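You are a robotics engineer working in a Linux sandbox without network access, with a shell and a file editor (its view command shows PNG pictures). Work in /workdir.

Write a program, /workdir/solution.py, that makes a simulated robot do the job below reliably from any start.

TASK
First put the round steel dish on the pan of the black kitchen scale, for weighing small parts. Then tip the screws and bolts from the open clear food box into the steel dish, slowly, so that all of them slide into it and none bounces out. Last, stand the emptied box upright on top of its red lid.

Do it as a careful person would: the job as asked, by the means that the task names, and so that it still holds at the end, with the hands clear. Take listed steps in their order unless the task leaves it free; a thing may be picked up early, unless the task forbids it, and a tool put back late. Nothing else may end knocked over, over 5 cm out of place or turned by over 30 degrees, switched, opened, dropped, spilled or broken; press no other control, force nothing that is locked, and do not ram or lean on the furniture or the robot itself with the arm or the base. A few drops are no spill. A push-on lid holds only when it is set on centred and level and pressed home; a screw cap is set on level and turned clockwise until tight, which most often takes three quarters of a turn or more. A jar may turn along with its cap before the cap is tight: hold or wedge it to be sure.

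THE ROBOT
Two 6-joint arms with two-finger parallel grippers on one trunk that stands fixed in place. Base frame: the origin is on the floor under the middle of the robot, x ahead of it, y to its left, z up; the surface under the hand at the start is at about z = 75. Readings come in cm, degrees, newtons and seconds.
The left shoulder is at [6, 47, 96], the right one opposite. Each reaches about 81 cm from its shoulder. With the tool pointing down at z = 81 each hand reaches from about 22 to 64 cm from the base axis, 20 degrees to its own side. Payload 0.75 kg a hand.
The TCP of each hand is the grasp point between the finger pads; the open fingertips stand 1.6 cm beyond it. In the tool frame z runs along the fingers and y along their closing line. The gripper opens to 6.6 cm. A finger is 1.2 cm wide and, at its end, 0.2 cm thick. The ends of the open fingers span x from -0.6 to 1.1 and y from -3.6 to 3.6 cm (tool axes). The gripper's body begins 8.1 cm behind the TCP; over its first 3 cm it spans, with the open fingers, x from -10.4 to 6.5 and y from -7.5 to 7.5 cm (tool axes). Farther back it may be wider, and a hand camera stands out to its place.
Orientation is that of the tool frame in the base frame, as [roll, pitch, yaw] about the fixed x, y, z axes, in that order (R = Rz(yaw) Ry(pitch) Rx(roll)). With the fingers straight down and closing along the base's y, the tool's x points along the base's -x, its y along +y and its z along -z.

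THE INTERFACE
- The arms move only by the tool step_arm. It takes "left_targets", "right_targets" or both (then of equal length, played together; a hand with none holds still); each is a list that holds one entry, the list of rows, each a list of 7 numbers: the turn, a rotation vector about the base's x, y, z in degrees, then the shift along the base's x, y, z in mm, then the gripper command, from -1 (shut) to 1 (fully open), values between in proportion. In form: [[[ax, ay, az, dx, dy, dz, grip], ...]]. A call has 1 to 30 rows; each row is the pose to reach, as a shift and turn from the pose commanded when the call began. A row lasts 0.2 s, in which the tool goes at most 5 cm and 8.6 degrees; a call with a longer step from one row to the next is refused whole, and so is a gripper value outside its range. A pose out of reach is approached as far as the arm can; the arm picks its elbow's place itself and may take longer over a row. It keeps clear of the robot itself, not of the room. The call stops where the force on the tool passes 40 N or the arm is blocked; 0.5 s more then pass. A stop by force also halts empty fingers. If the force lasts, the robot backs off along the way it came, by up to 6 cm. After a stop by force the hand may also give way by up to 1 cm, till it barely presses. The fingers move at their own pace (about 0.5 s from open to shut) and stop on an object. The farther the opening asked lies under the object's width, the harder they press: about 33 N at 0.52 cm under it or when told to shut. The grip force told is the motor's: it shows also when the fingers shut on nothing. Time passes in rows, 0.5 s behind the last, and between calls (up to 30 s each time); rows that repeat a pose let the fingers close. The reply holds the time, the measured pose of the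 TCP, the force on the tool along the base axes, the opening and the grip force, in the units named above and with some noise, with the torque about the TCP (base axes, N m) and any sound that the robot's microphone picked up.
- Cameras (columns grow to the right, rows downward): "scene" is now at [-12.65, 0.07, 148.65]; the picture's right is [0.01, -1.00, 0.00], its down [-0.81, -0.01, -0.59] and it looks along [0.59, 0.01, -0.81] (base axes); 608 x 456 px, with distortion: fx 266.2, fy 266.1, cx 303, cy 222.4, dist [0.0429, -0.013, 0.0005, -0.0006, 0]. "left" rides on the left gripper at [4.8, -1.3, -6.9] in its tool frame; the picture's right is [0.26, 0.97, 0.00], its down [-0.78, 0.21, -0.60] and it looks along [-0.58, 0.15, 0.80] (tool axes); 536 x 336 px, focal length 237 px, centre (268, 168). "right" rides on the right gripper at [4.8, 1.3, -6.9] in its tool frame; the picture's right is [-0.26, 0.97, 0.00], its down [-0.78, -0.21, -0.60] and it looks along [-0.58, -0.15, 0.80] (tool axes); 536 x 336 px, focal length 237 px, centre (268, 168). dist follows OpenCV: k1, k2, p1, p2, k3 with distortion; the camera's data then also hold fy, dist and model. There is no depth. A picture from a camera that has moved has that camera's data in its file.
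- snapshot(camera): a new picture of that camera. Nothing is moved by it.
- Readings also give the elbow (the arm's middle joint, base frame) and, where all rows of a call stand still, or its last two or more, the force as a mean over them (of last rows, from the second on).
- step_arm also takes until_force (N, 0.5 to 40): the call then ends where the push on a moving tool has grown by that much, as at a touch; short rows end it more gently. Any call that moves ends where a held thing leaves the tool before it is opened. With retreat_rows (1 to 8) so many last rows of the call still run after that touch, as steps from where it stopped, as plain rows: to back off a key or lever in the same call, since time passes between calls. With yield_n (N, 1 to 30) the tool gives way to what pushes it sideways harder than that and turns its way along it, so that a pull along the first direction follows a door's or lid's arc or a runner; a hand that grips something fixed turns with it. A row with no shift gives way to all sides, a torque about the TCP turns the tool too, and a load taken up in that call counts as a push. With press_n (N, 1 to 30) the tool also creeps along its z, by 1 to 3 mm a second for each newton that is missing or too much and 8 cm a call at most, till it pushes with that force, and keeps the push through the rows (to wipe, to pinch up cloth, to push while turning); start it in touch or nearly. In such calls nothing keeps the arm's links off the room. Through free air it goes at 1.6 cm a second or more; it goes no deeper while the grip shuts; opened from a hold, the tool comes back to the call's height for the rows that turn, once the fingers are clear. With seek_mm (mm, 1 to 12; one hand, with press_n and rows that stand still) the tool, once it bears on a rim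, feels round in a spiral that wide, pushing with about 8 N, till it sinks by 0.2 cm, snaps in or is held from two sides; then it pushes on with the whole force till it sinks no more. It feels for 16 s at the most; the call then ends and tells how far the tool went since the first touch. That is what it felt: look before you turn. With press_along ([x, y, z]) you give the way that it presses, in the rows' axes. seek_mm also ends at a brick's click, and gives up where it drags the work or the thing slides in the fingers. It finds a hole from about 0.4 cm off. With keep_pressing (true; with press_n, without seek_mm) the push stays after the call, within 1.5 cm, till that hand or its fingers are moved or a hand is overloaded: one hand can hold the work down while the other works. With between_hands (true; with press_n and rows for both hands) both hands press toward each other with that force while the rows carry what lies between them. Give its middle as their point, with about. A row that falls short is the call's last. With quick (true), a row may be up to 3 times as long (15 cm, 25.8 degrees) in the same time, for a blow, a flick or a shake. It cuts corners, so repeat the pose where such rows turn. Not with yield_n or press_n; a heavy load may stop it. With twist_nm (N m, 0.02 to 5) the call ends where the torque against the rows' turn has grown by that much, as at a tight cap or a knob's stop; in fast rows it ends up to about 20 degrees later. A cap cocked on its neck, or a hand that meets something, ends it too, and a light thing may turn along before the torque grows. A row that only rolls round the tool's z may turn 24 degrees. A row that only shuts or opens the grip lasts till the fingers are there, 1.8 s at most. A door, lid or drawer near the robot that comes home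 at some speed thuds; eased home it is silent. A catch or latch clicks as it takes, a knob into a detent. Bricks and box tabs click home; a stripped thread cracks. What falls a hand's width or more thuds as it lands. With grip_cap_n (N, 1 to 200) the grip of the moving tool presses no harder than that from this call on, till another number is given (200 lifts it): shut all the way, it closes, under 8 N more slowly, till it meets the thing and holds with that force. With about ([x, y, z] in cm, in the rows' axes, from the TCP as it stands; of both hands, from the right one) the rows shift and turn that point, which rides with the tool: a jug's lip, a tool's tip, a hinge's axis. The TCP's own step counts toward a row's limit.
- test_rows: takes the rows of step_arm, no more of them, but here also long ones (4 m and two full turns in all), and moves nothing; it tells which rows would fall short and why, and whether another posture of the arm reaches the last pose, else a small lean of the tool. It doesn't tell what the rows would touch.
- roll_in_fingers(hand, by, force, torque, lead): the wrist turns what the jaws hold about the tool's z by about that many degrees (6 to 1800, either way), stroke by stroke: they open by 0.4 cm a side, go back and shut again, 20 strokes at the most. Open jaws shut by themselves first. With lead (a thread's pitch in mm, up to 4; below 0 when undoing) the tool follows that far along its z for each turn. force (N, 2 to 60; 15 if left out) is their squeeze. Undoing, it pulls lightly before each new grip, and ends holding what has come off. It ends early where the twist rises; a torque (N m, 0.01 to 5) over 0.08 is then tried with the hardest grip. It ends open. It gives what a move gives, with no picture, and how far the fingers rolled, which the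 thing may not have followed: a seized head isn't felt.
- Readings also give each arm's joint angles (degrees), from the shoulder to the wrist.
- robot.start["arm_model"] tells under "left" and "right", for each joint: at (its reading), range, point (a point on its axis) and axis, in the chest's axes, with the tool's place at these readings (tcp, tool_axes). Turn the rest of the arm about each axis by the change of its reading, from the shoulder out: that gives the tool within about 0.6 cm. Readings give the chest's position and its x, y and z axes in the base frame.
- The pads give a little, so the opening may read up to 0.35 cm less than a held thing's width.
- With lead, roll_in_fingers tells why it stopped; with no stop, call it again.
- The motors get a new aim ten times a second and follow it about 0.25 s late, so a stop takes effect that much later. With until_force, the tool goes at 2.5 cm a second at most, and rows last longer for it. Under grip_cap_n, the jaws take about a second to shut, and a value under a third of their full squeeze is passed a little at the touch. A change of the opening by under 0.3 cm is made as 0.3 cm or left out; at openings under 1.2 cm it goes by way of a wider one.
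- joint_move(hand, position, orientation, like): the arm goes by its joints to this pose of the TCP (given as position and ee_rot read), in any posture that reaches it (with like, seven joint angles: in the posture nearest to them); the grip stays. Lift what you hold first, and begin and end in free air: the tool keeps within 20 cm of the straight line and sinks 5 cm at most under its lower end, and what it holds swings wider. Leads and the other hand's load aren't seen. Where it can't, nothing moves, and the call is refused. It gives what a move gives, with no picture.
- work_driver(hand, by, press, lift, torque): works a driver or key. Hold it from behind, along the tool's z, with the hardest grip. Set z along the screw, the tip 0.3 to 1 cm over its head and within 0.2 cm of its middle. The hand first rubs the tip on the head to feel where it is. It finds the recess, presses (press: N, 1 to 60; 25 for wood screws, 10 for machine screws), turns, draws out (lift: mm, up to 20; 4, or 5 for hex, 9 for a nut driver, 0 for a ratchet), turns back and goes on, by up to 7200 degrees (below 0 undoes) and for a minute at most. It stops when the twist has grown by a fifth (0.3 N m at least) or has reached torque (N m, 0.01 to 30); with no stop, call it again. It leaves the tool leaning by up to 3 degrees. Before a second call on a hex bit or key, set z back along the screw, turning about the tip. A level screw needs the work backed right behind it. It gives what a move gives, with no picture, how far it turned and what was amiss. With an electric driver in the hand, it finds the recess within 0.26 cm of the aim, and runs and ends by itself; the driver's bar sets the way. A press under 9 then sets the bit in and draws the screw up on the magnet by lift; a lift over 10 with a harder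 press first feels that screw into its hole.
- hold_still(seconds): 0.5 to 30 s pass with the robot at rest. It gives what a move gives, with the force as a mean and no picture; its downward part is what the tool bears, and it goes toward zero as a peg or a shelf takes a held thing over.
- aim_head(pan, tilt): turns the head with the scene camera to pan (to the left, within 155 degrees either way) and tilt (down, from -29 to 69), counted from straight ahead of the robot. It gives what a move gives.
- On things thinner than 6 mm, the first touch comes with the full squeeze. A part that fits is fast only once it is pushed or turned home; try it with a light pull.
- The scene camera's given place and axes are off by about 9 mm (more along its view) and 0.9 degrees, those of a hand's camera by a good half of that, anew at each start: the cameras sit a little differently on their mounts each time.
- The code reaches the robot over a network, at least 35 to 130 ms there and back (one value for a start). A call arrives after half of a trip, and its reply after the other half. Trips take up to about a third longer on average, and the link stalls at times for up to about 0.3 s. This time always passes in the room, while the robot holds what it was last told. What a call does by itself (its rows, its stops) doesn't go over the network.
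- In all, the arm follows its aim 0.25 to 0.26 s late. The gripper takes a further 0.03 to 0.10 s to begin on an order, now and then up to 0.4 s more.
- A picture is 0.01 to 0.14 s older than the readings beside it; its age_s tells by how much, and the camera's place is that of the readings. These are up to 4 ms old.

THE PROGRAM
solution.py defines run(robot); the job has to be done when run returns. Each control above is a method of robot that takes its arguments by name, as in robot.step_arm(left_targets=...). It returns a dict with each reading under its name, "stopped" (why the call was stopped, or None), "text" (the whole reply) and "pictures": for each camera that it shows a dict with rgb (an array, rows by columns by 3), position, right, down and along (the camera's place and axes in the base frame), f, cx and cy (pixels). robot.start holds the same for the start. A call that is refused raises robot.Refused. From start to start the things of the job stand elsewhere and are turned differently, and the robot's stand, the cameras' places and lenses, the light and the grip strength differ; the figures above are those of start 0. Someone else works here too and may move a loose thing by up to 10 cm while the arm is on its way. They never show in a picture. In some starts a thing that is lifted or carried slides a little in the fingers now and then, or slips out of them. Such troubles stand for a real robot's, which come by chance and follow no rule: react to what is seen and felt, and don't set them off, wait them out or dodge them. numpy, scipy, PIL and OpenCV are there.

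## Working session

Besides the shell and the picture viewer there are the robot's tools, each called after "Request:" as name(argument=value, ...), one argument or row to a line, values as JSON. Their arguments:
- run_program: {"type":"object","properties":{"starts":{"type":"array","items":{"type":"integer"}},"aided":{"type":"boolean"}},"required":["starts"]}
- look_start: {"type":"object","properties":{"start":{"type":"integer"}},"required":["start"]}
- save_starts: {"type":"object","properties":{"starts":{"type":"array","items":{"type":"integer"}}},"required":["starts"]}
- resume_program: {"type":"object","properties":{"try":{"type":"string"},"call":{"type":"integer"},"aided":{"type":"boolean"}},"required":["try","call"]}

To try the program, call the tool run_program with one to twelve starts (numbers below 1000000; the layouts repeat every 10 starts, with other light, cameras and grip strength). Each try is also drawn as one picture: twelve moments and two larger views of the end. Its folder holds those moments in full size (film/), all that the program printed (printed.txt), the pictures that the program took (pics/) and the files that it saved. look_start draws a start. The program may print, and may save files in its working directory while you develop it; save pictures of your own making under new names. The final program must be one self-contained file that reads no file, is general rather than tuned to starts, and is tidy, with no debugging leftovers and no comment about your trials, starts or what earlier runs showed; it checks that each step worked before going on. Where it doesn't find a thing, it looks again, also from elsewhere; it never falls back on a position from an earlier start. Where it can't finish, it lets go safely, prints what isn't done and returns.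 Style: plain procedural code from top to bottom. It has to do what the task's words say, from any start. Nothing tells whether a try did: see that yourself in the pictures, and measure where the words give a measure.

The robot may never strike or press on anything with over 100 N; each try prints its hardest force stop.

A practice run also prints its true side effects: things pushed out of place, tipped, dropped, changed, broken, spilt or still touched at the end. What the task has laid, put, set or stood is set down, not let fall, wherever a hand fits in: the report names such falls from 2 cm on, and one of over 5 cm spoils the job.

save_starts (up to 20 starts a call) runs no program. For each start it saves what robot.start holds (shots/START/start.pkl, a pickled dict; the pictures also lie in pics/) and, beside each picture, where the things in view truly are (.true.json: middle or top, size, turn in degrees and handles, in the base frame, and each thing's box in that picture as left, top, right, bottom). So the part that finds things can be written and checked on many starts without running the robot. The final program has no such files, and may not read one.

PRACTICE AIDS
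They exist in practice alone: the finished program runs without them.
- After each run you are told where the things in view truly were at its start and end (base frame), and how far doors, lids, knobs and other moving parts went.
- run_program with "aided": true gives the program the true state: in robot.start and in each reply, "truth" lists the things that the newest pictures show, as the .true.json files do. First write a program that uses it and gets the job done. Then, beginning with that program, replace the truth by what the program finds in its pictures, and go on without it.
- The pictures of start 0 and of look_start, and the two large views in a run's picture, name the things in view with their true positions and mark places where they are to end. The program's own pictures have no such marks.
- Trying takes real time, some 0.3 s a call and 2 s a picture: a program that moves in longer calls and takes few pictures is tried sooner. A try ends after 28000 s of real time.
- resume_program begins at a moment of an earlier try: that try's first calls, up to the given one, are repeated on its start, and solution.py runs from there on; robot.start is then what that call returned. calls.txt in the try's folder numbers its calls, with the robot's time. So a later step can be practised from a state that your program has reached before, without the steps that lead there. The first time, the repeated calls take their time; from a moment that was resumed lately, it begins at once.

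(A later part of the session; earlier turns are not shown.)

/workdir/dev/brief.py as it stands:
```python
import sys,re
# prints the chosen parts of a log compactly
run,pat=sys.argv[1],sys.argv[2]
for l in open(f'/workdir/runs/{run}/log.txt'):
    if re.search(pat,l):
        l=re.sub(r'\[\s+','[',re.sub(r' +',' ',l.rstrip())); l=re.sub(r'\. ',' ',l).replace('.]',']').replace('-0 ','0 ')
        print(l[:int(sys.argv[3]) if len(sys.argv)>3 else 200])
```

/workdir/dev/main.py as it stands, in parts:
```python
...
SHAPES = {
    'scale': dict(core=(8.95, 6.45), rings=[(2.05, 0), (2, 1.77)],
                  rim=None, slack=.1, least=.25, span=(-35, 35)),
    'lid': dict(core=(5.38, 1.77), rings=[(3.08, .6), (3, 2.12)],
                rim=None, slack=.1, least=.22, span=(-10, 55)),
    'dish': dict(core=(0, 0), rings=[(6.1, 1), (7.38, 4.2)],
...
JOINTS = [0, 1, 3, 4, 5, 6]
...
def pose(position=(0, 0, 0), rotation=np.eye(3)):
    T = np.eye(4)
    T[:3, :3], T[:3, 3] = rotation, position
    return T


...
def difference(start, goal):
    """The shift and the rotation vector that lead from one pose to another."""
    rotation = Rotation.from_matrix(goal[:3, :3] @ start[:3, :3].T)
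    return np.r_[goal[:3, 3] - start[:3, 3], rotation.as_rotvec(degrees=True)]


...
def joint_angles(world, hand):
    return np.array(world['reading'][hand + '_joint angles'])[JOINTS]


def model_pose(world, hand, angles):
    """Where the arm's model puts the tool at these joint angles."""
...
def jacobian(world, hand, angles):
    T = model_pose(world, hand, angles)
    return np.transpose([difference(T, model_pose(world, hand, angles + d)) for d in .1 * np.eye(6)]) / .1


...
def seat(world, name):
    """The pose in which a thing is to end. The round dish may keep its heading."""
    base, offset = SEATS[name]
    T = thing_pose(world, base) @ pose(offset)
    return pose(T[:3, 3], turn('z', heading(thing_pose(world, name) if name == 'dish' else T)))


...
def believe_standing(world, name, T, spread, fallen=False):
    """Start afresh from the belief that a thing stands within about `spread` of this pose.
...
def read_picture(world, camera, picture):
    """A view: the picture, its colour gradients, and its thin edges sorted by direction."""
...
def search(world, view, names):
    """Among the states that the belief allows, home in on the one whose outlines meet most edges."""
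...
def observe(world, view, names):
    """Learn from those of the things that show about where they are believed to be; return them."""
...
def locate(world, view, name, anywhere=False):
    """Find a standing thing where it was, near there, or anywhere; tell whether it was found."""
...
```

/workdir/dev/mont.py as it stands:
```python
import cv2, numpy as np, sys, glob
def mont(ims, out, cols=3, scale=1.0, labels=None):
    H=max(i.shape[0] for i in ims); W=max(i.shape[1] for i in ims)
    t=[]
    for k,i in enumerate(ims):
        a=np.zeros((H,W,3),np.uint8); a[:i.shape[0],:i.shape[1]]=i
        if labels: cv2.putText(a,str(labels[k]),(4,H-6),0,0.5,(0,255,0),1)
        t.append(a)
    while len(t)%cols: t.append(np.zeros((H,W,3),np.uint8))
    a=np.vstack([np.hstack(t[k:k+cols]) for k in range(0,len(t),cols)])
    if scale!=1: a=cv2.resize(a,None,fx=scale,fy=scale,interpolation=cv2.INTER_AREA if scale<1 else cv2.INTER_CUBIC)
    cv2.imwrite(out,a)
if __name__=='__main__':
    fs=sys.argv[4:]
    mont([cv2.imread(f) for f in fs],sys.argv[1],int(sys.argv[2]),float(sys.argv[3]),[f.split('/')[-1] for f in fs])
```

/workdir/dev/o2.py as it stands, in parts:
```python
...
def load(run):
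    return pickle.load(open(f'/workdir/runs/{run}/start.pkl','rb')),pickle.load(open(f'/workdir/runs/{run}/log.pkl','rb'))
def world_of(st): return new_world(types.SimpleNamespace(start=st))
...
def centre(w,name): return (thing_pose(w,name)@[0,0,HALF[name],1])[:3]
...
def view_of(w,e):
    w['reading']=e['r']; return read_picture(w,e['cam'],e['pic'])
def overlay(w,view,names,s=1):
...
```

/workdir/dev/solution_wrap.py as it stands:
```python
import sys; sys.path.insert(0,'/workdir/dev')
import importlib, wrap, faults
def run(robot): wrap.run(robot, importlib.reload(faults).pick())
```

```bash
cd /workdir; ls runs/032_start201/pics | grep png | tr '\n' ' ' | sed 's/.png//g'; echo; ls runs/032_start200/pics | grep png | tr '\n' ' ' | sed 's/.png//g'; grep -h -A1 "LOOK right pour" runs/01[5-8]*/log.txt runs/02*/log.txt | grep "observe \[.*| dish" | grep -o " d[0-9-]* " | sort | uniq -c | tr '\n' ' '
```

```text
000_left 000_right 000_scene 010_scene 017_left 023_left 031_left 037_left 047_right 054_right 059_right 066_right 070_right 073_right 077_right 082_right 090_scene 093_scene 096_scene 100_scene 104_scene 122_scene 128_left 131_left 142_right 151_right 185_scene 190_left 194_left 198_left 210_right 219_right 249_scene 254_left 260_left 266_left 271_left 280_right 286_right 290_right 298_left 303_left 314_right 323_right 326_right 330_right 335_right 339_right 343_right 347_right 368_right 374_right 393_scene 
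000_left 000_right 000_scene 008_scene 014_left 021_left 029_left 035_left 045_right 051_right 057_right 067_right 071_right 081_scene 084_scene 087_scene 091_scene 107_scene 113_left 117_left 129_right 139_right 143_right 148_right 152_right 157_right 161_right 166_right 187_right 194_right 217_scene       3  d10        2  d11        1  d16        2  d39        4  d42        1  d43        3  d44        4  d45        4  d46        4  d47        6  d48        9  d49        2  d50        1  d51        1  d52        1  d8  
```

```bash
cd /workdir; python3 - <<'E'
import cv2,numpy as np
d='runs/032_start201/pics/'
t=[cv2.imread(d+n+'_right.png') for n in('151','219','323')]
cv2.imwrite('m.png',np.hstack(t))
E
grep -A1 "LOOK right pour" runs/01[0-8]*/log.txt runs/02*/log.txt | grep "observe \[.*| dish" | grep " d[0-9] \| d[12][0-9] " | cut -c1-150
```

```text
runs/016_start58/log.txt-     observe [] d11 | dish [37.7  4.  78.9] h0 t0 ERR [ 2.  -0.1  0. ] true t0 low 76.8
runs/016_start58/log.txt-     observe [] d8 | dish [37.7  4.  78.9] h0 t0 ERR [ 2.  -0.1  0. ] true t0 low 76.8
runs/016_start58/log.txt-     observe [] d11 | dish [37.6  4.  78.9] h0 t0 ERR [ 1.9 -0.1  0. ] true t0 low 76.8
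runs/016_start58/log.txt-     observe [] d10 | dish [37.6  4.  78.9] h0 t0 ERR [ 1.9 -0.1  0. ] true t0 low 76.8
runs/016_start58/log.txt-     observe [] d10 | dish [37.6  4.  78.9] h0 t0 ERR [ 1.9 -0.1  0. ] true t0 low 76.8
runs/016_start58/log.txt-     observe [] d10 | dish [37.7  4.  78.9] h0 t0 ERR [ 2.  -0.1  0. ] true t0 low 76.8
runs/017_start68/log.txt-     observe [] d16 | dish [37.4  4.  78.9] h0 t0 ERR [ 1. -0.  0.] true t0 low 76.8
```

View /workdir/m.png

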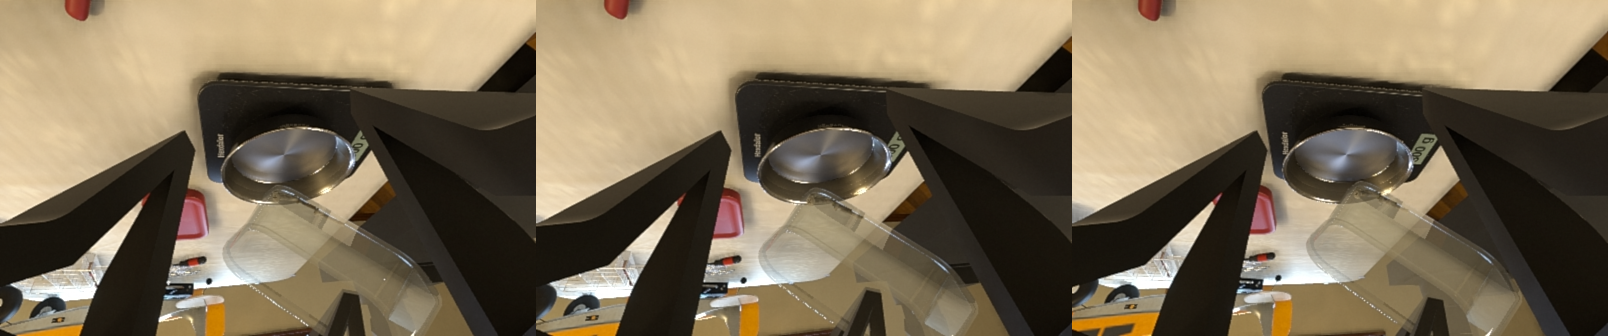

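```bash
cd /workdir; export OMP_NUM_THREADS=1; python3 - <<'E'
import re,glob,numpy as np
E=[]
for p in sorted(glob.glob('runs/01[3-8]*/log.txt')+glob.glob('runs/02*/log.txt')):
    tag=''
    for l in open(p):
        if 'LOOK' in l: tag=l.split()[-1]
        m=re.search(r'locate True (.*)\| dish \[([^\]]*)\].*ERR \[([^\]]*)\] true t0 low 76.8',l)
        if m and tag=='survey':
            e=np.array(m[3].split(),float); E.append(e)
            if abs(e[0])>1: print(p[5:16],m[1],e)
E=np.array(E); print(len(E),E.mean(0),E.std(0))
E
python3 dev/brief.py 016_start58 'LOOK|locate.*(dish|scale)|observe.*dish' 150 | sed -n '/^#19/,/^#28/p' | cut -c1-130
```

```text
016_start58 d49 d49 d49 d17 d20  [ 1.9 -0.1  0. ]
016_start58 d48 d48 d48 d20 d12  [ 2.  -0.1  0. ]
016_start58 d49 d49 d49 d19 d14  [ 2.  -0.1  0. ]
016_start58 d49 d49 d49 d19 d12  [ 1.9 -0.1  0. ]
016_start58 d49 d49 d49 d20 d13  [ 1.9 -0.1  0. ]
016_start58 d49 d48 d49 d21 d12  [ 2.  -0.1  0. ]
017_start61 d43 d18 d19  [-2.7  1.  -0. ]
017_start64 d49 d52 d51 d19 d20  [ 1.2 -0.9  0. ]
017_start68 d53 d54 d53 d20 d17  [1.1 0.1 0. ]
022_start82 d38 d52 d51 d26 d25  [ 1.1 -1.1 -3.4]
154 [-0.07792208 -0.15584416 -0.02207792] [0.57887562 0.23768008 0.27308881]
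#19 call 101 t166.5 LOOK right pick_up/close_in
 locate True d43 d44 | dish [29.4 -30.4 77.1] h0 t0 ERR [0.4 -0.1 0 ] true t0 low 75.0
#20 call 105 t171.2 LOOK right pick_up/close_in
 locate True d49 d45 | dish [29.4 -30.3 77.1] h0 t0 ERR [0.4 0 0 ] true t0 low 75.0
#21 call 111 t180.1 LOOK scene
 observe ['dish'] d42 | dish [29 -30 81.7] h0 t4 ERR [-0.2 -0.4 -0.2] true t3 low 79.3
#22 call 118 t191.0 LOOK scene set_on_seat
 observe ['dish'] d48 | dish [39.7 4.2 81.3] h-1 t3 ERR [1.2 -0.5 -0.5] true t0 low 79.7
 locate True s45 s45 | scale [37.4 4.1 75.9] h0 t0 ERR [2.4 0.1 0 ] true t0 low 75.0
#23 call 121 t194.5 LOOK scene set_on_seat
 observe ['dish'] d45 | dish [39.9 4.1 81.5] h-10 t3 ERR [2.8 -0.2 -1.3] true t3 low 80.3
 locate True s44 s44 | scale [37.4 4.1 75.9] h0 t0 ERR [2.4 0.1 0 ] true t0 low 75.0
#24 call 124 t197.9 LOOK scene set_on_seat
 observe ['dish'] d43 | dish [39.3 4.4 81.7] h-12 t3 ERR [3 0 -1.9] true t5 low 80.7
 locate True s42 s42 | scale [37.4 4.1 75.9] h0 t0 ERR [2.4 0.1 0 ] true t0 low 75.0
#25 call 138 t223.2 LOOK scene survey
 locate True s52 s59 s58 s49 s58 | scale [37.4 4.1 75.9] h0 t0
 locate True d49 d49 d49 d17 d20 | dish [37.6 4 78.9] h0 t0 ERR [1.9 -0.1 0 ] true t0 low 76.8
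#26 call 143 t235.1 LOOK left pick_up/close_in
#27 call 149 t243.7 LOOK left pick_up/close_in/seek/look_at
#28 call 152 t249.2 LOOK left pick_up/close_in/seek/look_at
```

```bash
cd /workdir; cp dev/solution_wrap.py solution.py
```

```text
(no output)
```

Request:
run_program(
  starts=[201],
  aided=true,
)

```text
start 201: the program ran to its end; ended at 292 s after 184 calls; force stops 0; side effects: none; picture: runs/033_start201/film.png
truly, at the start (base frame, cm): steel parts dish middle [33.8, -27.7, 77.1], turned 20.0 degrees; kitchen scale pan top [41.8, -1.0, 76.8], turned -90.0 degrees; food box middle [38.0, 18.0, 78.0], turned 0.0 degrees; steel bolt middle [38.3, 19.2, 75.6], turned -90.0 degrees; nylon wing screw middle [41.0, 18.0, 75.7], turned -90.0 degrees; nylon wing screw middle [32.6, 17.1, 75.7], turned -90.0 degrees; lid middle [57.0, 19.9, 76.3], turned -90.0 degrees; kitchen scale tare button middle [31.4, -6.5, 76.9], slid to -0.0 (shut 0.0, open 0.2); kitchen scale middle [40.0, -1.0, 75.9], turned -90.0 degrees; pliers middle [55.8, -21.7, 75.8], turned -118.0 degrees
truly, at the end (base frame, cm): steel parts dish middle [41.1, -0.9, 78.9], turned 26.0 degrees; kitchen scale pan top [41.8, -1.0, 76.8], turned -90.0 degrees; food box middle [57.1, 19.8, 80.1], turned -91.0 degrees; steel bolt middle [43.8, 3.8, 78.5], turned -119.0 degrees; brass bolt middle [42.8, 1.2, 78.5], turned 141.0 degrees; nylon wing screw middle [39.3, 3.3, 78.5], turned 132.0 degrees; nylon wing screw middle [44.6, -4.8, 78.5], turned 152.0 degrees; lid middle [57.1, 19.9, 76.3], turned -90.0 degrees; foam repair panel middle [55.0, -43.5, 75.8], turned -76.0 degrees; kitchen scale tare button middle [31.4, -6.5, 76.9], slid to -0.0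 (shut 0.0, open 0.2)
truly, parts that move: kitchen scale tare button slides from 0 (shut) to 2 (open) mm: -0 at the start, -0 to -0 on the way, -0 at the end; servo tester knob turns from -120 (shut) to 120 (open) degrees: -120 at the start, -120 to -120 on the way, -120 at the end; servo tester power button slides from 0 (shut) to 2 (open) mm: -0 at the start, -0 to -0 on the way, -0 at the end; servo arm turns from -60 (shut) to 60 (open) degrees: -60 at the start, -60 to -60 on the way, -60 at the end; compartment box lid turns from 0 (shut) to 181 (open) degrees: 181 at the start, 181 to 181 on the way, 181 at the end
scenario None
Done.
```

```bash
cd /workdir; python3 - <<'E'
import re
n=0
for l in open('runs/033_start201/log.txt'):
    if 'LOOK' in l:
        n+=1
        if n>24: break
        print(l.split()[0],l.split()[-2][:5],l.split()[-1][:9])
    elif re.search('observe|locate',l):
        q=re.search(r'(observe|locate) (\[.*?\]|True|False) ([^|]*)',l)
        print('   ',q[3].strip(),*[f"{a[0]}:{' '.join(b.split())}" for a,b in re.findall(r'\| (\w+) [^|]*?ERR \[([^\]]*)\]',l)],sep=' | ')
E
```

```text
#0 scene survey
    | s47 s44 s45
    | l66 l66 l65 | l:2. -0.7 0.2
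    | d46 d21 d14 | d:1.7 -0.4 0.
    | b34 b33 b34 | b:1.6 -0.5 0.1
#1 left calibrate
    | s24 l52 d0 b28 | s:1.7 -0. -0. | l:1.4 0.1 0.2 | d:1.1 -0.4 0. | b:0.9 -0.1 0.1
#2 left calibrate
    | s57 l52 d31 b17 | s:1. -0.3 0. | l:0.6 -0.2 0.2 | d:0.9 -0.7 -0. | b:0.2 -0.4 0.1
#3 left calibrate
    | s52 l56 d30 b28 | s:0.2 0.1 0. | l:-0.1 0.3 -0.1 | d:0.4 -0.3 -0. | b:-0.5 -0.2 0.1
#4 left calibrate
    | s46 l67 d0 b35 | s:-0.2 -0.5 -0. | l:-0.4 -0.3 0.1 | d:-0.1 -1. -0. | b:-0.6 -0.7 0.1
#5 right calibrate
    | s57 l64 d0 b45 | s:-0.1 -0.4 -0. | l:-0.3 -0.2 0.1 | d:-0. -0.9 -0. | b:-0.5 -0.6 0.1
#6 right calibrate
    | s58 l0 d32 b34 | s:-0.1 -0.3 0. | l:-0.3 -0.2 0.1 | d:-0. -0.9 -0. | b:-0.5 -0.5 0.1
#7 right calibrate
    | s43 l0 d46 b26 | s:-0.2 -0.3 -0. | l:-0.3 -0.2 0.1 | d:-0.2 -0.8 -0. | b:-0.5 -0.5 0.1
#8 right pick_up/c
    | d52 d53 | d:-0.2 -0.5 -0.
#9 right pick_up/c
    | d46 d45 | d:-0.1 -0.4 -0.
#10 scene bring_ove
    | s37 s38 | s:0. 0. -0.
#11 scene bring_ove
    | s37 s37 | s:0. 0. -0.
#12 scene bring_ove
    | s37 s37 | s:0. 0. 0.
#13 scene set_on_se
    | d59 | d:0.1 -0.1 -0.6
    | s42 s42 | s:0. 0. 0.
#14 scene set_on_se
    | d56 | d:0.2 -0.1 -0.8
    | s41 s41 | s:0. -0. 0.
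#15 scene survey
    | s50 s50 s50 s50 s19
    | l64 l66 l66 l66 l66 | l:-0.1 0.1 0.1
    | d55 d55 d55 d22 d16 | d:-0.4 -0.2 0.
    | b33 b33 b33 b33 b17 | b:-0.3 -0.2 0.1
#16 left pick_up/c
    | b28 b25 | b:-0.4 -0.2 0.1
#17 left pick_up/c
    | b32 b31 | b:-0.4 -0.3 0.1
#18 right pour
    | b43 | b:-0.3 -0.5 0.6
#19 right pour
    | d51 | d:-0.1 -0.1 0.
    | b28 | b:-0.1 -0.2 0.3
#20 right pour
    | b21 | b:0. -0. 0.4
#21 right pour
    | b28 | b:0.1 0. 0.3
#22 right pour
    | b20 | b:0.3 0.1 0.1
#23 right pour
    | b24 | b:0.2 0.2 0.2
```

```bash
cd /workdir; export OMP_NUM_THREADS=1; cat > dev/v20.py <<'E'
# replays the pictures of the unaided try 032_start201; joint angles are solved from the camera poses
import sys,json; sys.path.insert(0,'/workdir/dev')
from o2 import *
st,L=load('033_start201'); w=world_of(st); D='/workdir/runs/032_start201/pics/'
def campose(p): return pose(p['position'],Rotation.from_matrix(np.transpose([p['right'],p['down'],p['along']])).as_matrix())
def view(n,like):
    cam=n[4:]; pic={k:np.array(v) if isinstance(v,list) else v for k,v in json.load(open(D+n+'.json')).items()}; pic['rgb']=cv2.imread(D+n+'.png')[...,::-1].copy()
    e=L[like]; r=dict(e['r']); w['reading']=r
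    if cam!='scene':
        a=joint_angles(w,cam); G=campose(pic)@inv(campose(e['pic']))@model_pose(w,cam,a)
        for _ in range(8): a=a+np.linalg.solve(jacobian(w,cam,a),difference(model_pose(w,cam,a),G))
        j=np.array(r[cam+'_joint angles']); j[JOINTS]=a; r[cam+'_joint angles']=j
    return read_picture(w,cam,pic)
def show(n,r): print(n,r,'scale',centre(w,'scale')[:2]-(40,-1),'lid',centre(w,'lid')[:2]-(57,19.9),'dish',centre(w,'dish')[:2])
v=view('010_scene',0); show('010',[locate(w,v,n,True) for n in SHAPES])
for i,n in enumerate('017_left 023_left 031_left 037_left 047_right 054_right 059_right'.split()): show(n,[x[0] for x in observe(w,view(n,i+1),list(SHAPES))])
import main as M
oq=M.quality; Q=[]
def q(*a): Q.append(round(oq(*a),2)); return Q[-1]
M.quality=q; T=[]
for n in '066_right 070_right 073_right 077_right 082_right'.split():
    Q.clear(); v=view(n,8); r=locate(w,v,'dish'); show(n,(r,*map(float,Q))); T.append(cv2.resize(overlay(w,v,['dish']),None,fx=.6,fy=.6,interpolation=cv2.INTER_AREA))
cv2.imwrite('/workdir/m.png',np.hstack(T))
for n in '090_scene 093_scene 096_scene'.split(): show(n,locate(w,view(n,10),'scale'))
believe_standing(w,'dish',seat(w,'dish'),1); v=view('122_scene',15); show('122',[locate(w,v,n,True) for n in SHAPES])
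E
python3 dev/v20.py
```

```text
010 [True, True, True, True] scale [ 2.22 -0.42] lid [ 1.73 -0.32] dish [ 35.4  -28.49]
017_left ['l', 'b'] scale [ 2.75 -1.56] lid [ 2.35 -1.69] dish [ 35.74 -29.55]
023_left ['s', 'l'] scale [ 2.45 -0.97] lid [ 2.03 -1.06] dish [ 35.48 -28.95]
031_left [] scale [ 2.45 -0.97] lid [ 2.03 -1.06] dish [ 35.48 -28.95]
037_left ['b'] scale [ 2.04 -1.05] lid [ 1.58 -1.09] dish [ 35.2  -29.06]
047_right ['s', 'l', 'b'] scale [ 1.35 -1.51] lid [ 1.31 -1.8 ] dish [ 34.17 -29.45]
054_right ['s', 'd', 'b'] scale [ 1.56 -1.13] lid [ 1.64 -1.51] dish [ 34.02 -28.88]
059_right ['s', 'd', 'b'] scale [ 1.59 -0.98] lid [ 1.76 -1.41] dish [ 33.91 -28.78]
066_right (True, 0.54, 0.53) scale [ 1.66 -0.91] lid [ 1.86 -1.35] dish [ 33.95 -28.69]
070_right (True, 0.53, 0.54) scale [ 1.68 -0.9 ] lid [ 1.88 -1.35] dish [ 33.95 -28.67]
073_right (True, -0.03, 0.45) scale [ 1.7  -0.88] lid [ 1.89 -1.32] dish [ 39.54 -29.69]
077_right (True, 0.52, 0.51) scale [ 1.73 -0.87] lid [ 1.92 -1.3 ] dish [ 39.56 -29.6 ]
082_right (True, 0.46, 0.43) scale [ 1.75 -0.85] lid [ 1.95 -1.3 ] dish [ 39.59 -29.65]
090_scene True scale [ 1.8  -0.85] lid [ 2.02 -1.3 ] dish [ 39.62 -29.66]
093_scene True scale [ 1.83 -0.85] lid [ 2.05 -1.3 ] dish [ 39.64 -29.66]
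096_scene True scale [ 1.85 -0.85] lid [ 2.08 -1.3 ] dish [ 39.65 -29.66]
122 [True, True, True, True] scale [ 1.89 -0.89] lid [ 2.09 -1.34] dish [42.72 -1.87]
```

```bash
cd /workdir; export OMP_NUM_THREADS=1; python3 - <<'E'
s=open('dev/v20.py').read()
s=s[:s.index("v=view('010_scene',0)")]+'''
import main as M
oq=M.quality; Q=[]
def q(*a): Q.append(oq(*a)); return Q[-1]
M.quality=q
N='010_scene 017_left 023_left 031_left 037_left 047_right 054_right 059_right'.split()
for src in('032','033'):
  for seed in range(3):
    w.update(world_of(st)); w['random']=np.random.default_rng(seed); T=[]; out=[]
    for i,n in enumerate(N):
        v=view(n,i) if src=='032' else view_of(w,L[i]); Q.clear()
        if i==0: [locate(w,v,n,True) for n in SHAPES]; continue
        observe(w,v,list(SHAPES)); out.append(' '.join('%.0f'%(100*max(0,x)) for x in Q)+' (%.1f)'%(centre(w,'scale')[0]-40))
        if i<5: T.append(cv2.resize(overlay(w,v,list(SHAPES)),None,fx=.72,fy=.72,interpolation=cv2.INTER_AREA))
    print(src,seed,' | '.join(out),w['x'][:6].round(1))
    if seed==0: cv2.imwrite(f'/workdir/m{src}.png',np.hstack(T))
'''
open('dev/v21.py','w').write(s)
E
python3 dev/v21.py
```

```text
032 0 15 37 0 20 (2.7) | 28 46 11 9 (2.5) | 12 0 0 16 (2.5) | 22 13 0 37 (2.0) | 54 55 0 35 (1.3) | 27 0 51 30 (1.6) | 30 0 42 18 (1.6) [-0.   0.1  0.2  4.7 -1.4  2.1]
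032 1 29 39 0 22 (2.4) | 36 37 16 8 (1.5) | 10 0 0 14 (1.5) | 25 12 0 39 (0.9) | 59 63 0 37 (0.6) | 29 0 52 30 (0.9) | 25 0 50 19 (0.9) [-0.2  0.7 -0.1  5.1 -1.1  1.6]
032 2 25 36 0 22 (2.8) | 28 50 6 9 (2.5) | 11 0 0 26 (1.2) | 19 15 0 37 (1.4) | 49 54 0 37 (0.7) | 24 0 51 32 (1.1) | 32 0 49 16 (1.2) [-0.5 -0.7 -0.4  5.4  0.4  1.6]
033 0 24 52 0 28 (1.7) | 57 52 31 17 (1.0) | 52 56 30 28 (0.2) | 46 67 0 35 (-0.2) | 57 64 0 45 (-0.1) | 58 0 32 34 (-0.1) | 43 0 46 26 (-0.2) [-2.2  0.6 -1.4  6.4  1.5  0.9]
033 1 32 49 0 21 (1.9) | 56 49 38 14 (1.0) | 40 56 26 27 (0.0) | 57 67 0 36 (-0.1) | 57 65 0 43 (-0.0) | 57 0 35 35 (-0.0) | 45 0 43 26 (-0.1) [-2.2  0.1 -1.   6.5  1.2  0.6]
033 2 36 50 0 25 (1.9) | 54 53 21 20 (1.5) | 18 37 0 27 (0.4) | 57 66 0 36 (0.3) | 60 64 0 44 (0.2) | 55 0 22 36 (0.3) | 37 0 51 27 (0.4) [-2.5  0.4 -1.4  6.4  1.3  0.6]
```

View /workdir/m032.png

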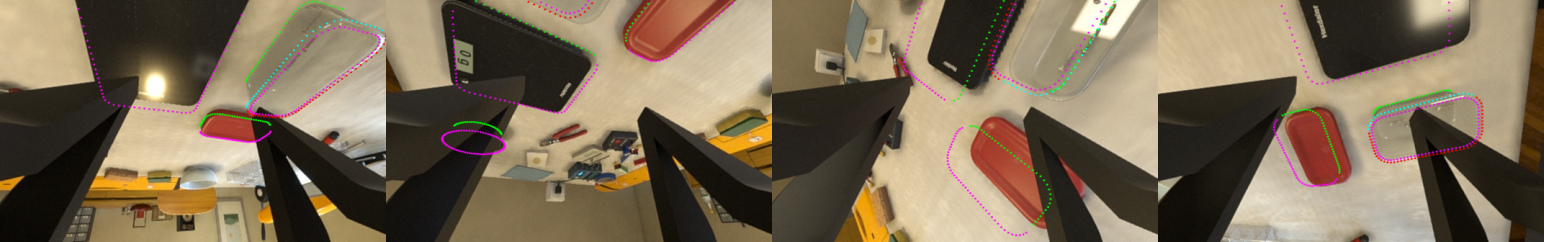

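```bash
cd /workdir; cp dev/main.py solution.py; wc -l solution.py; cmp dev/main.py dev/main_v5.py && echo same; ls
```

```text
832 solution.py
same
dev
m.png
m032.png
m033.png
m1.png
m2.png
m_left.png
m_right.png
pics
runs
shots
solution.py
start0
z.png
```

```bash
cd /workdir; sed -n 1,420p dev/main.py
```

```text
"""Put the steel dish on the scale, tip the screws into it, and stand the emptied box on its lid.

Things are found by fitting their shapes to the edges in the pictures. The same fits feed a Kalman
filter that learns how far the joints and cameras are off from their readings, so the hands are
steered by their true poses. Poses are 4 x 4 matrices in the base frame; units are cm and degrees.
"""
from contextlib import suppress

import cv2
import numpy as np
from numpy.linalg import inv, norm
from scipy.spatial.transform import Rotation

TABLE = 75.0

# A shape is a stack of rings (radius, height) round a rectangular core (half length, half width).
# rim: the ring that shows from all sides; slack: how far the real thing may lie from the shape;
# least: the weakest fit that counts as seeing it; span: the range of y in which it is looked for.
SHAPES = {
    'scale': dict(core=(8.95, 6.45), rings=[(2.05, 0), (2, 1.77)],
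                  rim=None, slack=.1, least=.25, span=(-35, 35)),
    'lid': dict(core=(5.38, 1.77), rings=[(3.08, .6), (3, 2.12)],
                rim=None, slack=.1, least=.22, span=(-10, 55)),
    'dish': dict(core=(0, 0), rings=[(6.1, 1), (7.38, 4.2)],
                 rim=1, slack=.1, least=.22, span=(-52, 20)),
    'box': dict(core=(5.35, 1.78), rings=[(1.78, .3), (2.3, 6.05), (2.76, 6.07), (2.78, 5.65)],
                rim=1, slack=.3, least=.17, span=(0, 52)),
}
# What the dish and the box are to stand on, and where in its frame. The pan lies behind the display.
SEATS = {'dish': ('scale', (1.8, 0, 1.8)), 'box': ('lid', (0, 0, 2.05))}
# Which hand takes them, and its place and (yaw, pitch, lean) in their frame, astride the wall.
HANDS = {'dish': 'right', 'box': 'left'}
GRIPS = {'dish': ((0, -6.7, 3.4), (0, 0, 23)), 'box': ((-2.5, -4, 4.8), (0, 25, 10))}

SIDE = {'left': 1, 'right': -1}
JOINTS = [0, 1, 3, 4, 5, 6]
# By how many degrees friction makes each joint trail its command.
FRICTION = np.array([.16, 1, .46, .18, .28, .2])
# The open fingers in the left hand's picture; the right hand's picture is its mirror image.
FINGERS = [[(0, 80), (192, 78), (198, 125), (85, 336), (0, 336)],
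           [(335, 150), (352, 122), (536, 250), (536, 336), (372, 336)]]
DIRECTIONS = 12

# The filter keeps six numbers for each part: an arm's joint offsets, or a small shift and turn of
# a camera on its mount, of a thing, or of the newest picture alone.
PARTS = ['left arm', 'right arm', 'left', 'right', 'scene', *SHAPES, 'shake']
SLOT = {part: slice(6 * i, 6 * i + 6) for i, part in enumerate(PARTS)}


class Setback(Exception):
    """A step did not work out."""


# ---------------------------------------------------------------- poses

def pose(position=(0, 0, 0), rotation=np.eye(3)):
    T = np.eye(4)
    T[:3, :3], T[:3, 3] = rotation, position
    return T


def turn(axes, *angles):
    """The rotation by these angles about the named fixed axes, in that order."""
    return Rotation.from_euler(axes, [angles], degrees=True).as_matrix()[0]


def twist(v):
    """The pose for a shift and a rotation vector, or the poses for many."""
    v = np.asarray(v, float)
    T = np.zeros(v.shape[:-1] + (4, 4))
    T[..., :3, :3] = Rotation.from_rotvec(v[..., 3:], degrees=True).as_matrix()
    T[..., :3, 3], T[..., 3, 3] = v[..., :3], 1
    return T


def difference(start, goal):
    """The shift and the rotation vector that lead from one pose to another."""
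    rotation = Rotation.from_matrix(goal[:3, :3] @ start[:3, :3].T)
    return np.r_[goal[:3, 3] - start[:3, 3], rotation.as_rotvec(degrees=True)]


def heading(T):
    return np.degrees(np.arctan2(T[1, 0], T[0, 0]))


def level(T, rise=0.0):
    return pose(T[:3, 3] + [0, 0, rise], turn('z', heading(T)))


def downward(yaw, pitch=0, lean=0):
    """A hand pointing down, pitched forward, leaning to its left, then turned by yaw."""
    return turn('yxz', 180 - pitch, lean, yaw)


# ---------------------------------------------------------------- what is believed of the world

def new_world(robot):
    arm, hand_camera = [1.5, 1, 1, 3.5, 2, 3], [.35, .35, .6, .4, .4, .4]
    sigma = np.r_[arm, arm, hand_camera, hand_camera, [.5, .5, .8, 1.3, .8, .8], np.zeros(30)]
    return dict(robot=robot, reading=robot.start, x=np.zeros(len(sigma)), P=np.diag(sigma ** 2),
                things={}, holder={}, taken_from={}, calibrated=False, emptied=False,
                grip=dict.fromkeys(SIDE, 1), lag=dict.fromkeys(SIDE, 0 * FRICTION),
                random=np.random.default_rng(0))


def joint_angles(world, hand):
    return np.array(world['reading'][hand + '_joint angles'])[JOINTS]


def model_pose(world, hand, angles):
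    """Where the arm's model puts the tool at these joint angles."""
    reading, model = world['reading'], world['robot'].start['arm_model'][hand]
    at, axes, points = (np.array(model[key])[JOINTS] for key in ('at', 'axis', 'point'))
    T = pose(reading['chest position'], np.transpose(reading['chest axes']))
    for R, p in zip(Rotation.from_rotvec(axes * np.c_[angles - at], degrees=True).as_matrix(), points):
        T = T @ pose(p - R @ p, R)
    return T @ pose(model['tcp'])


def jacobian(world, hand, angles):
    T = model_pose(world, hand, angles)
    return np.transpose([difference(T, model_pose(world, hand, angles + d)) for d in .1 * np.eye(6)]) / .1


def arm_error(world, hand, x):
    """The transform from a hand's read pose to its true pose, in the arm's present posture."""
    read = joint_angles(world, hand)
    return model_pose(world, hand, read + x[SLOT[hand + ' arm']]) @ inv(model_pose(world, hand, read))


def hand_pose(world, hand, x=None):
    reading = world['reading']
    read = pose(reading[hand + '_position'], turn('xyz', *reading[hand + '_ee_rot']))
    return arm_error(world, hand, world['x'] if x is None else x) @ read


def thing_pose(world, name, x=None):
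    x = world['x'] if x is None else x
    if name in world['holder']:
        return hand_pose(world, world['holder'][name], x) @ twist(x[SLOT[name]]) @ world['things'][name]
    return world['things'][name] @ twist(x[SLOT[name]])


def camera_pose(world, view, x):
    camera = view['camera']
    T = view['pose'] @ twist(x[SLOT[camera]] + x[SLOT['shake']])
    return T if camera == 'scene' else arm_error(world, camera, x) @ T


def seen_pose(world, view, name, x):
    return inv(camera_pose(world, view, x)) @ thing_pose(world, name, x)


def loosen(world, part, sigma):
    world['P'][SLOT[part], SLOT[part]] += np.diag(np.square(sigma))


def forget(world, part, sigma):
    slot = SLOT[part]
    world['x'][slot] = world['P'][slot] = world['P'][:, slot] = 0
    loosen(world, part, sigma)


def seat(world, name):
    """The pose in which a thing is to end. The round dish may keep its heading."""
    base, offset = SEATS[name]
    T = thing_pose(world, base) @ pose(offset)
    return pose(T[:3, 3], turn('z', heading(thing_pose(world, name) if name == 'dish' else T)))


def is_seated(world, name):
    """Whether the dish stands well on the pan, or the box square and upright on the lid."""
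    if name in world['holder'] or not {name, SEATS[name][0]} <= set(world['things']):
        return False
    T = inv(seat(world, name)) @ thing_pose(world, name)
    square = name == 'dish' or abs(T[0, 0]) > np.cos(np.radians(15))
    return norm(T[:3, 3]) < 1.8 and T[2, 2] > np.cos(np.radians(15)) and square


def outside(world, name, places):
    """How far these places on the table lie outside a standing thing; below 0 within it."""
    if name not in world['things']:
        return np.full(len(places), np.inf)
    T, shape = thing_pose(world, name), SHAPES[name]
    local = abs((places - T[:2, 3]) @ T[:2, :2])
    return norm(np.maximum(local - shape['core'], 0), axis=1) - shape['rings'][0][0]


def footing(world, name, places):
    """The height at which a thing stands at these places: on the table, or on what it belongs on."""
    base, offset = SEATS.get(name, (None, (0, 0, 0)))
    return TABLE + offset[2] * (outside(world, base, places) < 0)


def believe_standing(world, name, T, spread, fallen=False):
    """Start afresh from the belief that a thing stands within about `spread` of this pose.

    The lid does not lie quite flat, and a fallen thing may lean on the edge of the lid or the scale.
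    """
    place = T[None, :2, 3]
    height = footing(world, name, place)[0]
    lean = 3 if name == 'lid' or (name == 'box' and height > TABLE) else .1
    if fallen and any(-3 < outside(world, base, place)[0] < 8 for base in ('scale', 'lid')):
        height, lean = TABLE + 1, 10
    yaw, yaw_spread = (0, 0) if name == 'dish' else (heading(T), 3 * spread)
    world['holder'].pop(name, None)
    world['things'][name] = pose((*place[0], height), turn('z', yaw))
    forget(world, name, [spread, spread, .1 * lean, lean, lean, yaw_spread])


def grip_in(name):
    place, angles = GRIPS[name]
    return pose(place, downward(*angles))


def grip_pose(world, name):
    """Where the hand takes a standing thing. If that leans, the hand does not, and keeps off the table."""
    T, grip = thing_pose(world, name), grip_in(name)
    x, y, z = (T @ grip)[:3, 3]
    return pose((x, y, max(z, TABLE + grip[2, 3])), (level(T) @ grip)[:3, :3])


def believe_held(world, name):
    """The fingers have shut on a thing's wall, which brings the wall flat between them."""
    offset = inv(hand_pose(world, HANDS[name])) @ thing_pose(world, name) @ grip_in(name)
    world['things'][name] = twist(difference(np.eye(4), offset) * [1, 0, 1, 0, 1, 0]) @ inv(grip_in(name))
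    world['holder'][name] = HANDS[name]
    forget(world, name, {'dish': [.5, .4, .3, 4, 4, 5], 'box': [.6, .1, .6, 1, 3, 1]}[name])


# ---------------------------------------------------------------- shapes in pictures

def surface(name, count):
    """Points round each ring, their tangents, and the normals of the faces under and over them."""
    (a, b), rings, up = SHAPES[name]['core'], np.array(SHAPES[name]['rings']), np.array([0, 0, 1.0])
    angle = np.radians(np.r_[np.add.outer([0, 90, 180, 270], np.linspace(0, 90, 10)).ravel(), 360])
    corner = np.repeat([(a, b), (-a, b), (-a, -b), (a, -b), (a, b)], [10, 10, 10, 10, 1], axis=0)
    edge = corner + rings[:, 0].max() * np.c_[np.cos(angle), np.sin(angle)]
    length = np.r_[0, np.cumsum(norm(np.diff(edge, axis=0), axis=1))]
    stations = (np.arange(count) + .5) / count * length[-1]
    x, y, angle = (np.interp(stations, length, v) for v in (*corner.T, angle))
    core, out = np.c_[x, y, 0 * x], np.c_[np.cos(angle), np.sin(angle), 0 * x]
    points = np.concatenate([core + r * out + z * up for r, z in rings])
    faces = np.concatenate([dz * out - dr * up for dr, dz in [(1, 0), *np.diff(rings, axis=0), (-1, 0)]])
    return points, np.tile(np.cross(up, out), (len(rings), 1)), faces[:-count], faces[count:]


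def project(view, T, points):
    """The pixels of a thing's points, for one pose or many in the camera's frame."""
    seen = points @ np.swapaxes(T[..., :3, :3], -1, -2) + T[..., None, :3, 3]
    x, y = (np.clip(seen[..., i] / np.maximum(seen[..., 2], 1e-3), -1.6, 1.6) for i in (0, 1))
    if 'dist' in view:
        (k1, k2, p1, p2, k3), r2 = view['dist'], x * x + y * y
        scale = 1 + r2 * (k1 + r2 * (k2 + r2 * k3))
        x, y = (x * scale + 2 * p1 * x * y + p2 * (r2 + 2 * x * x),
                y * scale + 2 * p2 * x * y + p1 * (r2 + 2 * y * y))
    return np.stack([view['f'] * x + view['cx'], view.get('fy', view['f']) * y + view['cy']], -1)


def outline(view, name, T, count):
    """A shape's points, their places and normal angles in the picture, and how well each shows."""
    points, tangents, under, over = surface(name, count)
    eye = inv(T)[..., :3, 3]
    sees_under, sees_over = (eye @ face.T > (face * points).sum(1) for face in (under, over))
    is_edge = (sees_under != sees_over) | (np.arange(len(points)) // count == SHAPES[name]['rim'])
    places = project(view, T, points)
    along = (project(view, T, points + .05 * tangents) - places) / .05
    broadside = np.minimum(1, norm(along, axis=-1) * norm(eye, axis=-1, keepdims=True) / view['f'])
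    return points, places, np.arctan2(along[..., 0], -along[..., 1]), is_edge * broadside


def pixels(view, places):
    """Row and column indices for places in the picture, kept within it."""
    index = np.clip(np.rint(places), 0, np.array(view['clear'].shape[::-1]) - 1).astype(int)
    return index[..., 1], index[..., 0]


def grow(mask, size):
    return cv2.dilate(np.uint8(mask), np.ones((size, size), np.uint8)) > 0


def read_picture(world, camera, picture):
    """A view: the picture, its colour gradients, and its thin edges sorted by direction."""
    axes = np.transpose([picture['right'], picture['down'], picture['along']])
    view = dict(picture, camera=camera, pose=pose(picture['position'], Rotation.from_matrix(axes).as_matrix()))
    forget(world, 'shake', [.1, .1, .3, .05, .05, .05] if camera == 'scene' else [.08, .08, .15, .15, .15, .15])

    r, g, b = cv2.GaussianBlur(picture['rgb'].astype(np.float32), (0, 0), .9).transpose(2, 0, 1)
    grey = (r + g + b) / 3
    view['brightness'], view['red'] = grey / (np.percentile(grey, 70) + 1), r > 1.45 * g + 10
    colour = np.dstack([grey, r - g, (r + g) / 2 - b])
    light = cv2.GaussianBlur(grey, (0, 0), 8)[..., None] + 60
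    view['gx'], view['gy'] = (cv2.Sobel(colour, -1, *d, scale=1 / 8) / light for d in ((1, 0), (0, 1)))

    clear = np.pad(np.ones_like(grey, np.uint8)[4:-4, 4:-4], 4)
    if camera != 'scene':
        cv2.fillPoly(clear, np.int32(FINGERS), 0)
    view['clear'] = (clear[:, ::-1] if camera == 'right' else clear) > 0

    v, u = np.mgrid[-6:7, -6:7]
    slopes, crests = [], []
    for angle in np.arange(DIRECTIONS) * np.pi / DIRECTIONS:
        c, s = np.cos(angle), np.sin(angle)
        across, along = c * u + s * v, c * v - s * u
        streak = np.exp(-.5 * (across / .5) ** 2 - .5 * (along / 2.5) ** 2)
        slope = norm(cv2.filter2D(c * view['gx'] + s * view['gy'], -1, streak / streak.sum()), axis=2)
        slopes.append(slope)
        crests.append(slope >= .9 * cv2.dilate(slope, np.uint8((abs(across) < 2.3) & (abs(along) < .6))))
    slopes = np.float32(slopes)
    view['grain'] = 4 * np.median(slopes) + .002
    edges = np.maximum(slopes - 1.5 * np.roll(slopes, DIRECTIONS // 2, 0), 0)
    view['edges'] = edges / (edges + view['grain']) * crests * (slopes > .8 * slopes.max(0))
    return view


def single_out(world, view, name):
    """Note in the view where a thing can show, where its colour is, and the edges blurred to three widths."""
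    free = view['clear'].copy()
    for other in PARTS[PARTS.index('scale'):PARTS.index(name)]:
        if other in world['things']:
            _, places, _, shown = outline(view, other, seen_pose(world, view, other, world['x']), 300)
            taken = np.zeros_like(free)
            taken[pixels(view, places[shown > 0])] = True
            free &= ~grow(taken, 5)
    if name == 'box':
        free &= ~grow(view['brightness'] < .35, 7)
    tint = grow({'scale': view['brightness'] < .5, 'lid': view['red']}.get(name, np.ones_like(free)), 3)
    edges = np.float32(view['edges'] * (free & grow(tint, 5)))
    maps = []
    for size, blur in ((7, 2), (3, 1.3), (3, .6)):
        disc = cv2.getStructuringElement(cv2.MORPH_ELLIPSE, (size, size))
        wide = np.array([cv2.GaussianBlur(cv2.dilate(e, disc), (0, 0), blur) for e in edges])
        maps.append(wide - cv2.GaussianBlur(wide.mean(0), (0, 0), 8))
    view[name] = dict(free=free, tint=tint, maps=maps)


def support(view, name, T, sharpness, count=40):
    """For each pose: how much edge lies on the outline with the thing's colour inside, and how much shows."""
    _, places, angle, shown = outline(view, name, T, count)
    index = pixels(view, places)
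    inside = pixels(view, places - 5 * np.stack([np.cos(angle), np.sin(angle)], -1))
    shown = shown * view[name]['free'][index]
    direction = np.rint(angle * DIRECTIONS / np.pi).astype(int) % DIRECTIONS
    edge = view[name]['maps'][sharpness][(direction, *index)] * view[name]['tint'][inside]
    return (edge * shown).sum(-1) / count, shown.sum(-1) / count


def quality(world, view, name, x):
    edge, shown = support(view, name, seen_pose(world, view, name, x), 2, 120)
    return edge / (shown + .2)


# ---------------------------------------------------------------- fitting

def sensitivity(world, view, name, x):
    """A thing's pose in the camera's frame, and how that changes with each of the filter's numbers."""
    T = seen_pose(world, view, name, x)
    J = np.zeros((6, len(x)))
    hands = {view['camera'], world['holder'].get(name)} & set(SIDE)
    for part in ['shake', view['camera'], name, *(hand + ' arm' for hand in hands)]:
        for i in range(len(x))[SLOT[part]]:
            varied = seen_pose(world, view, name, x + .01 * (np.arange(len(x)) == i))
            J[:, i] = difference(np.eye(4), inv(T) @ varied) / .01
    return T, J


def search(world, view, names):
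    """Among the states that the belief allows, home in on the one whose outlines meet most edges."""
    linear = [(name, *sensitivity(world, view, name, world['x'])) for name in names]
    variances, axes = np.linalg.eigh(world['P'])
    root = axes * np.sqrt(abs(variances))
    effect = np.vstack([J * np.c_[[1, 1, 1, .15, .15, .15]] for _, _, J in linear]) @ root
    _, strength, directions = np.linalg.svd(effect, full_matrices=False)
    modes, finest = root @ directions.T, .04 / np.maximum(strength, .04)
    guesses = np.vstack([0 * strength, world['random'].normal(0, 1.3, (3000, len(strength)))])
    for stage in range(9):
        guesses = np.clip(guesses, -3.5, 3.5)
        changes = guesses @ modes.T
        score = sum(support(view, name, T @ twist(changes @ J.T), stage // 3)[0] for name, T, J in linear)
        best = guesses[np.argsort(.004 * (guesses ** 2).sum(1) - score)[:max(8, 60 >> stage // 2)]]
        near = np.repeat(best, 800 // len(best), 0)
        scatter = .35 * finest ** ((stage + 1) / 9)
        guesses = np.vstack([best, near + world['random'].normal(size=near.shape) * scatter])
    return world['x'] + modes @ best[0]


def nearest_edges(view, places, normals, reach):
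    """How far along each normal the likeliest edge lies, and its strength from 0 to 1."""
    offsets = np.arange(-reach, reach + .01, .25)
    lines = np.float32(places[:, None] + offsets[:, None] * normals[:, None])
    gx, gy = (cv2.remap(view[key], lines, None, cv2.INTER_CUBIC) for key in ('gx', 'gy'))
    c, s = normals.T[:, :, None, None]
    across, along = norm(c * gx + s * gy, axis=2), norm(c * gy - s * gx, axis=2)
    crest = (across[:, 1:-1] >= across[:, :-2]) & (across[:, 1:-1] > across[:, 2:])
    edge = np.maximum(across - 1.5 * along, 0) * np.pad(crest, ((0, 0), (1, 1)))
    edge = edge / (edge + view['grain'])
    pick = np.argmax(edge * np.exp(-.5 * (offsets / reach) ** 2), 1)
    return offsets[pick], edge[np.arange(len(places)), pick]


def refine(world, view, names, x):
    """The filter's update, iterated from the state x: the new state and its covariance."""
    prior = inv(world['P'] + 1e-9 * np.eye(len(x)))
    for reach in (4, 3, 2.5, 2.5):
        information, pull = prior.copy(), prior @ (world['x'] - x)
        for name in names:
            T, J = sensitivity(world, view, name, x)
            points, places, angle, shown = outline(view, name, T, 120)
            use = shown * view[name]['free'][pixels(view, places)] > 0
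            if use.sum() < 10:
                continue
            normals = np.c_[np.cos(angle[use]), np.sin(angle[use])]
            offset, strength = nearest_edges(view, places[use], normals, reach)
            moved = project(view, T @ twist(.01 * np.eye(6)), points[use]) - places[use]
            A = (moved * normals).sum(2).T / .01 @ J
            variance = 1 + (SHAPES[name]['slack'] * view['f'] / norm(T[:3, 3])) ** 2
            weight = shown[use] * strength * (strength > .2) / (1 + (offset / (.4 * reach)) ** 2) / variance
            information += A.T @ (A * weight[:, None])
            pull += A.T @ (weight * offset)
        x = x + np.linalg.solve(information, pull)
```

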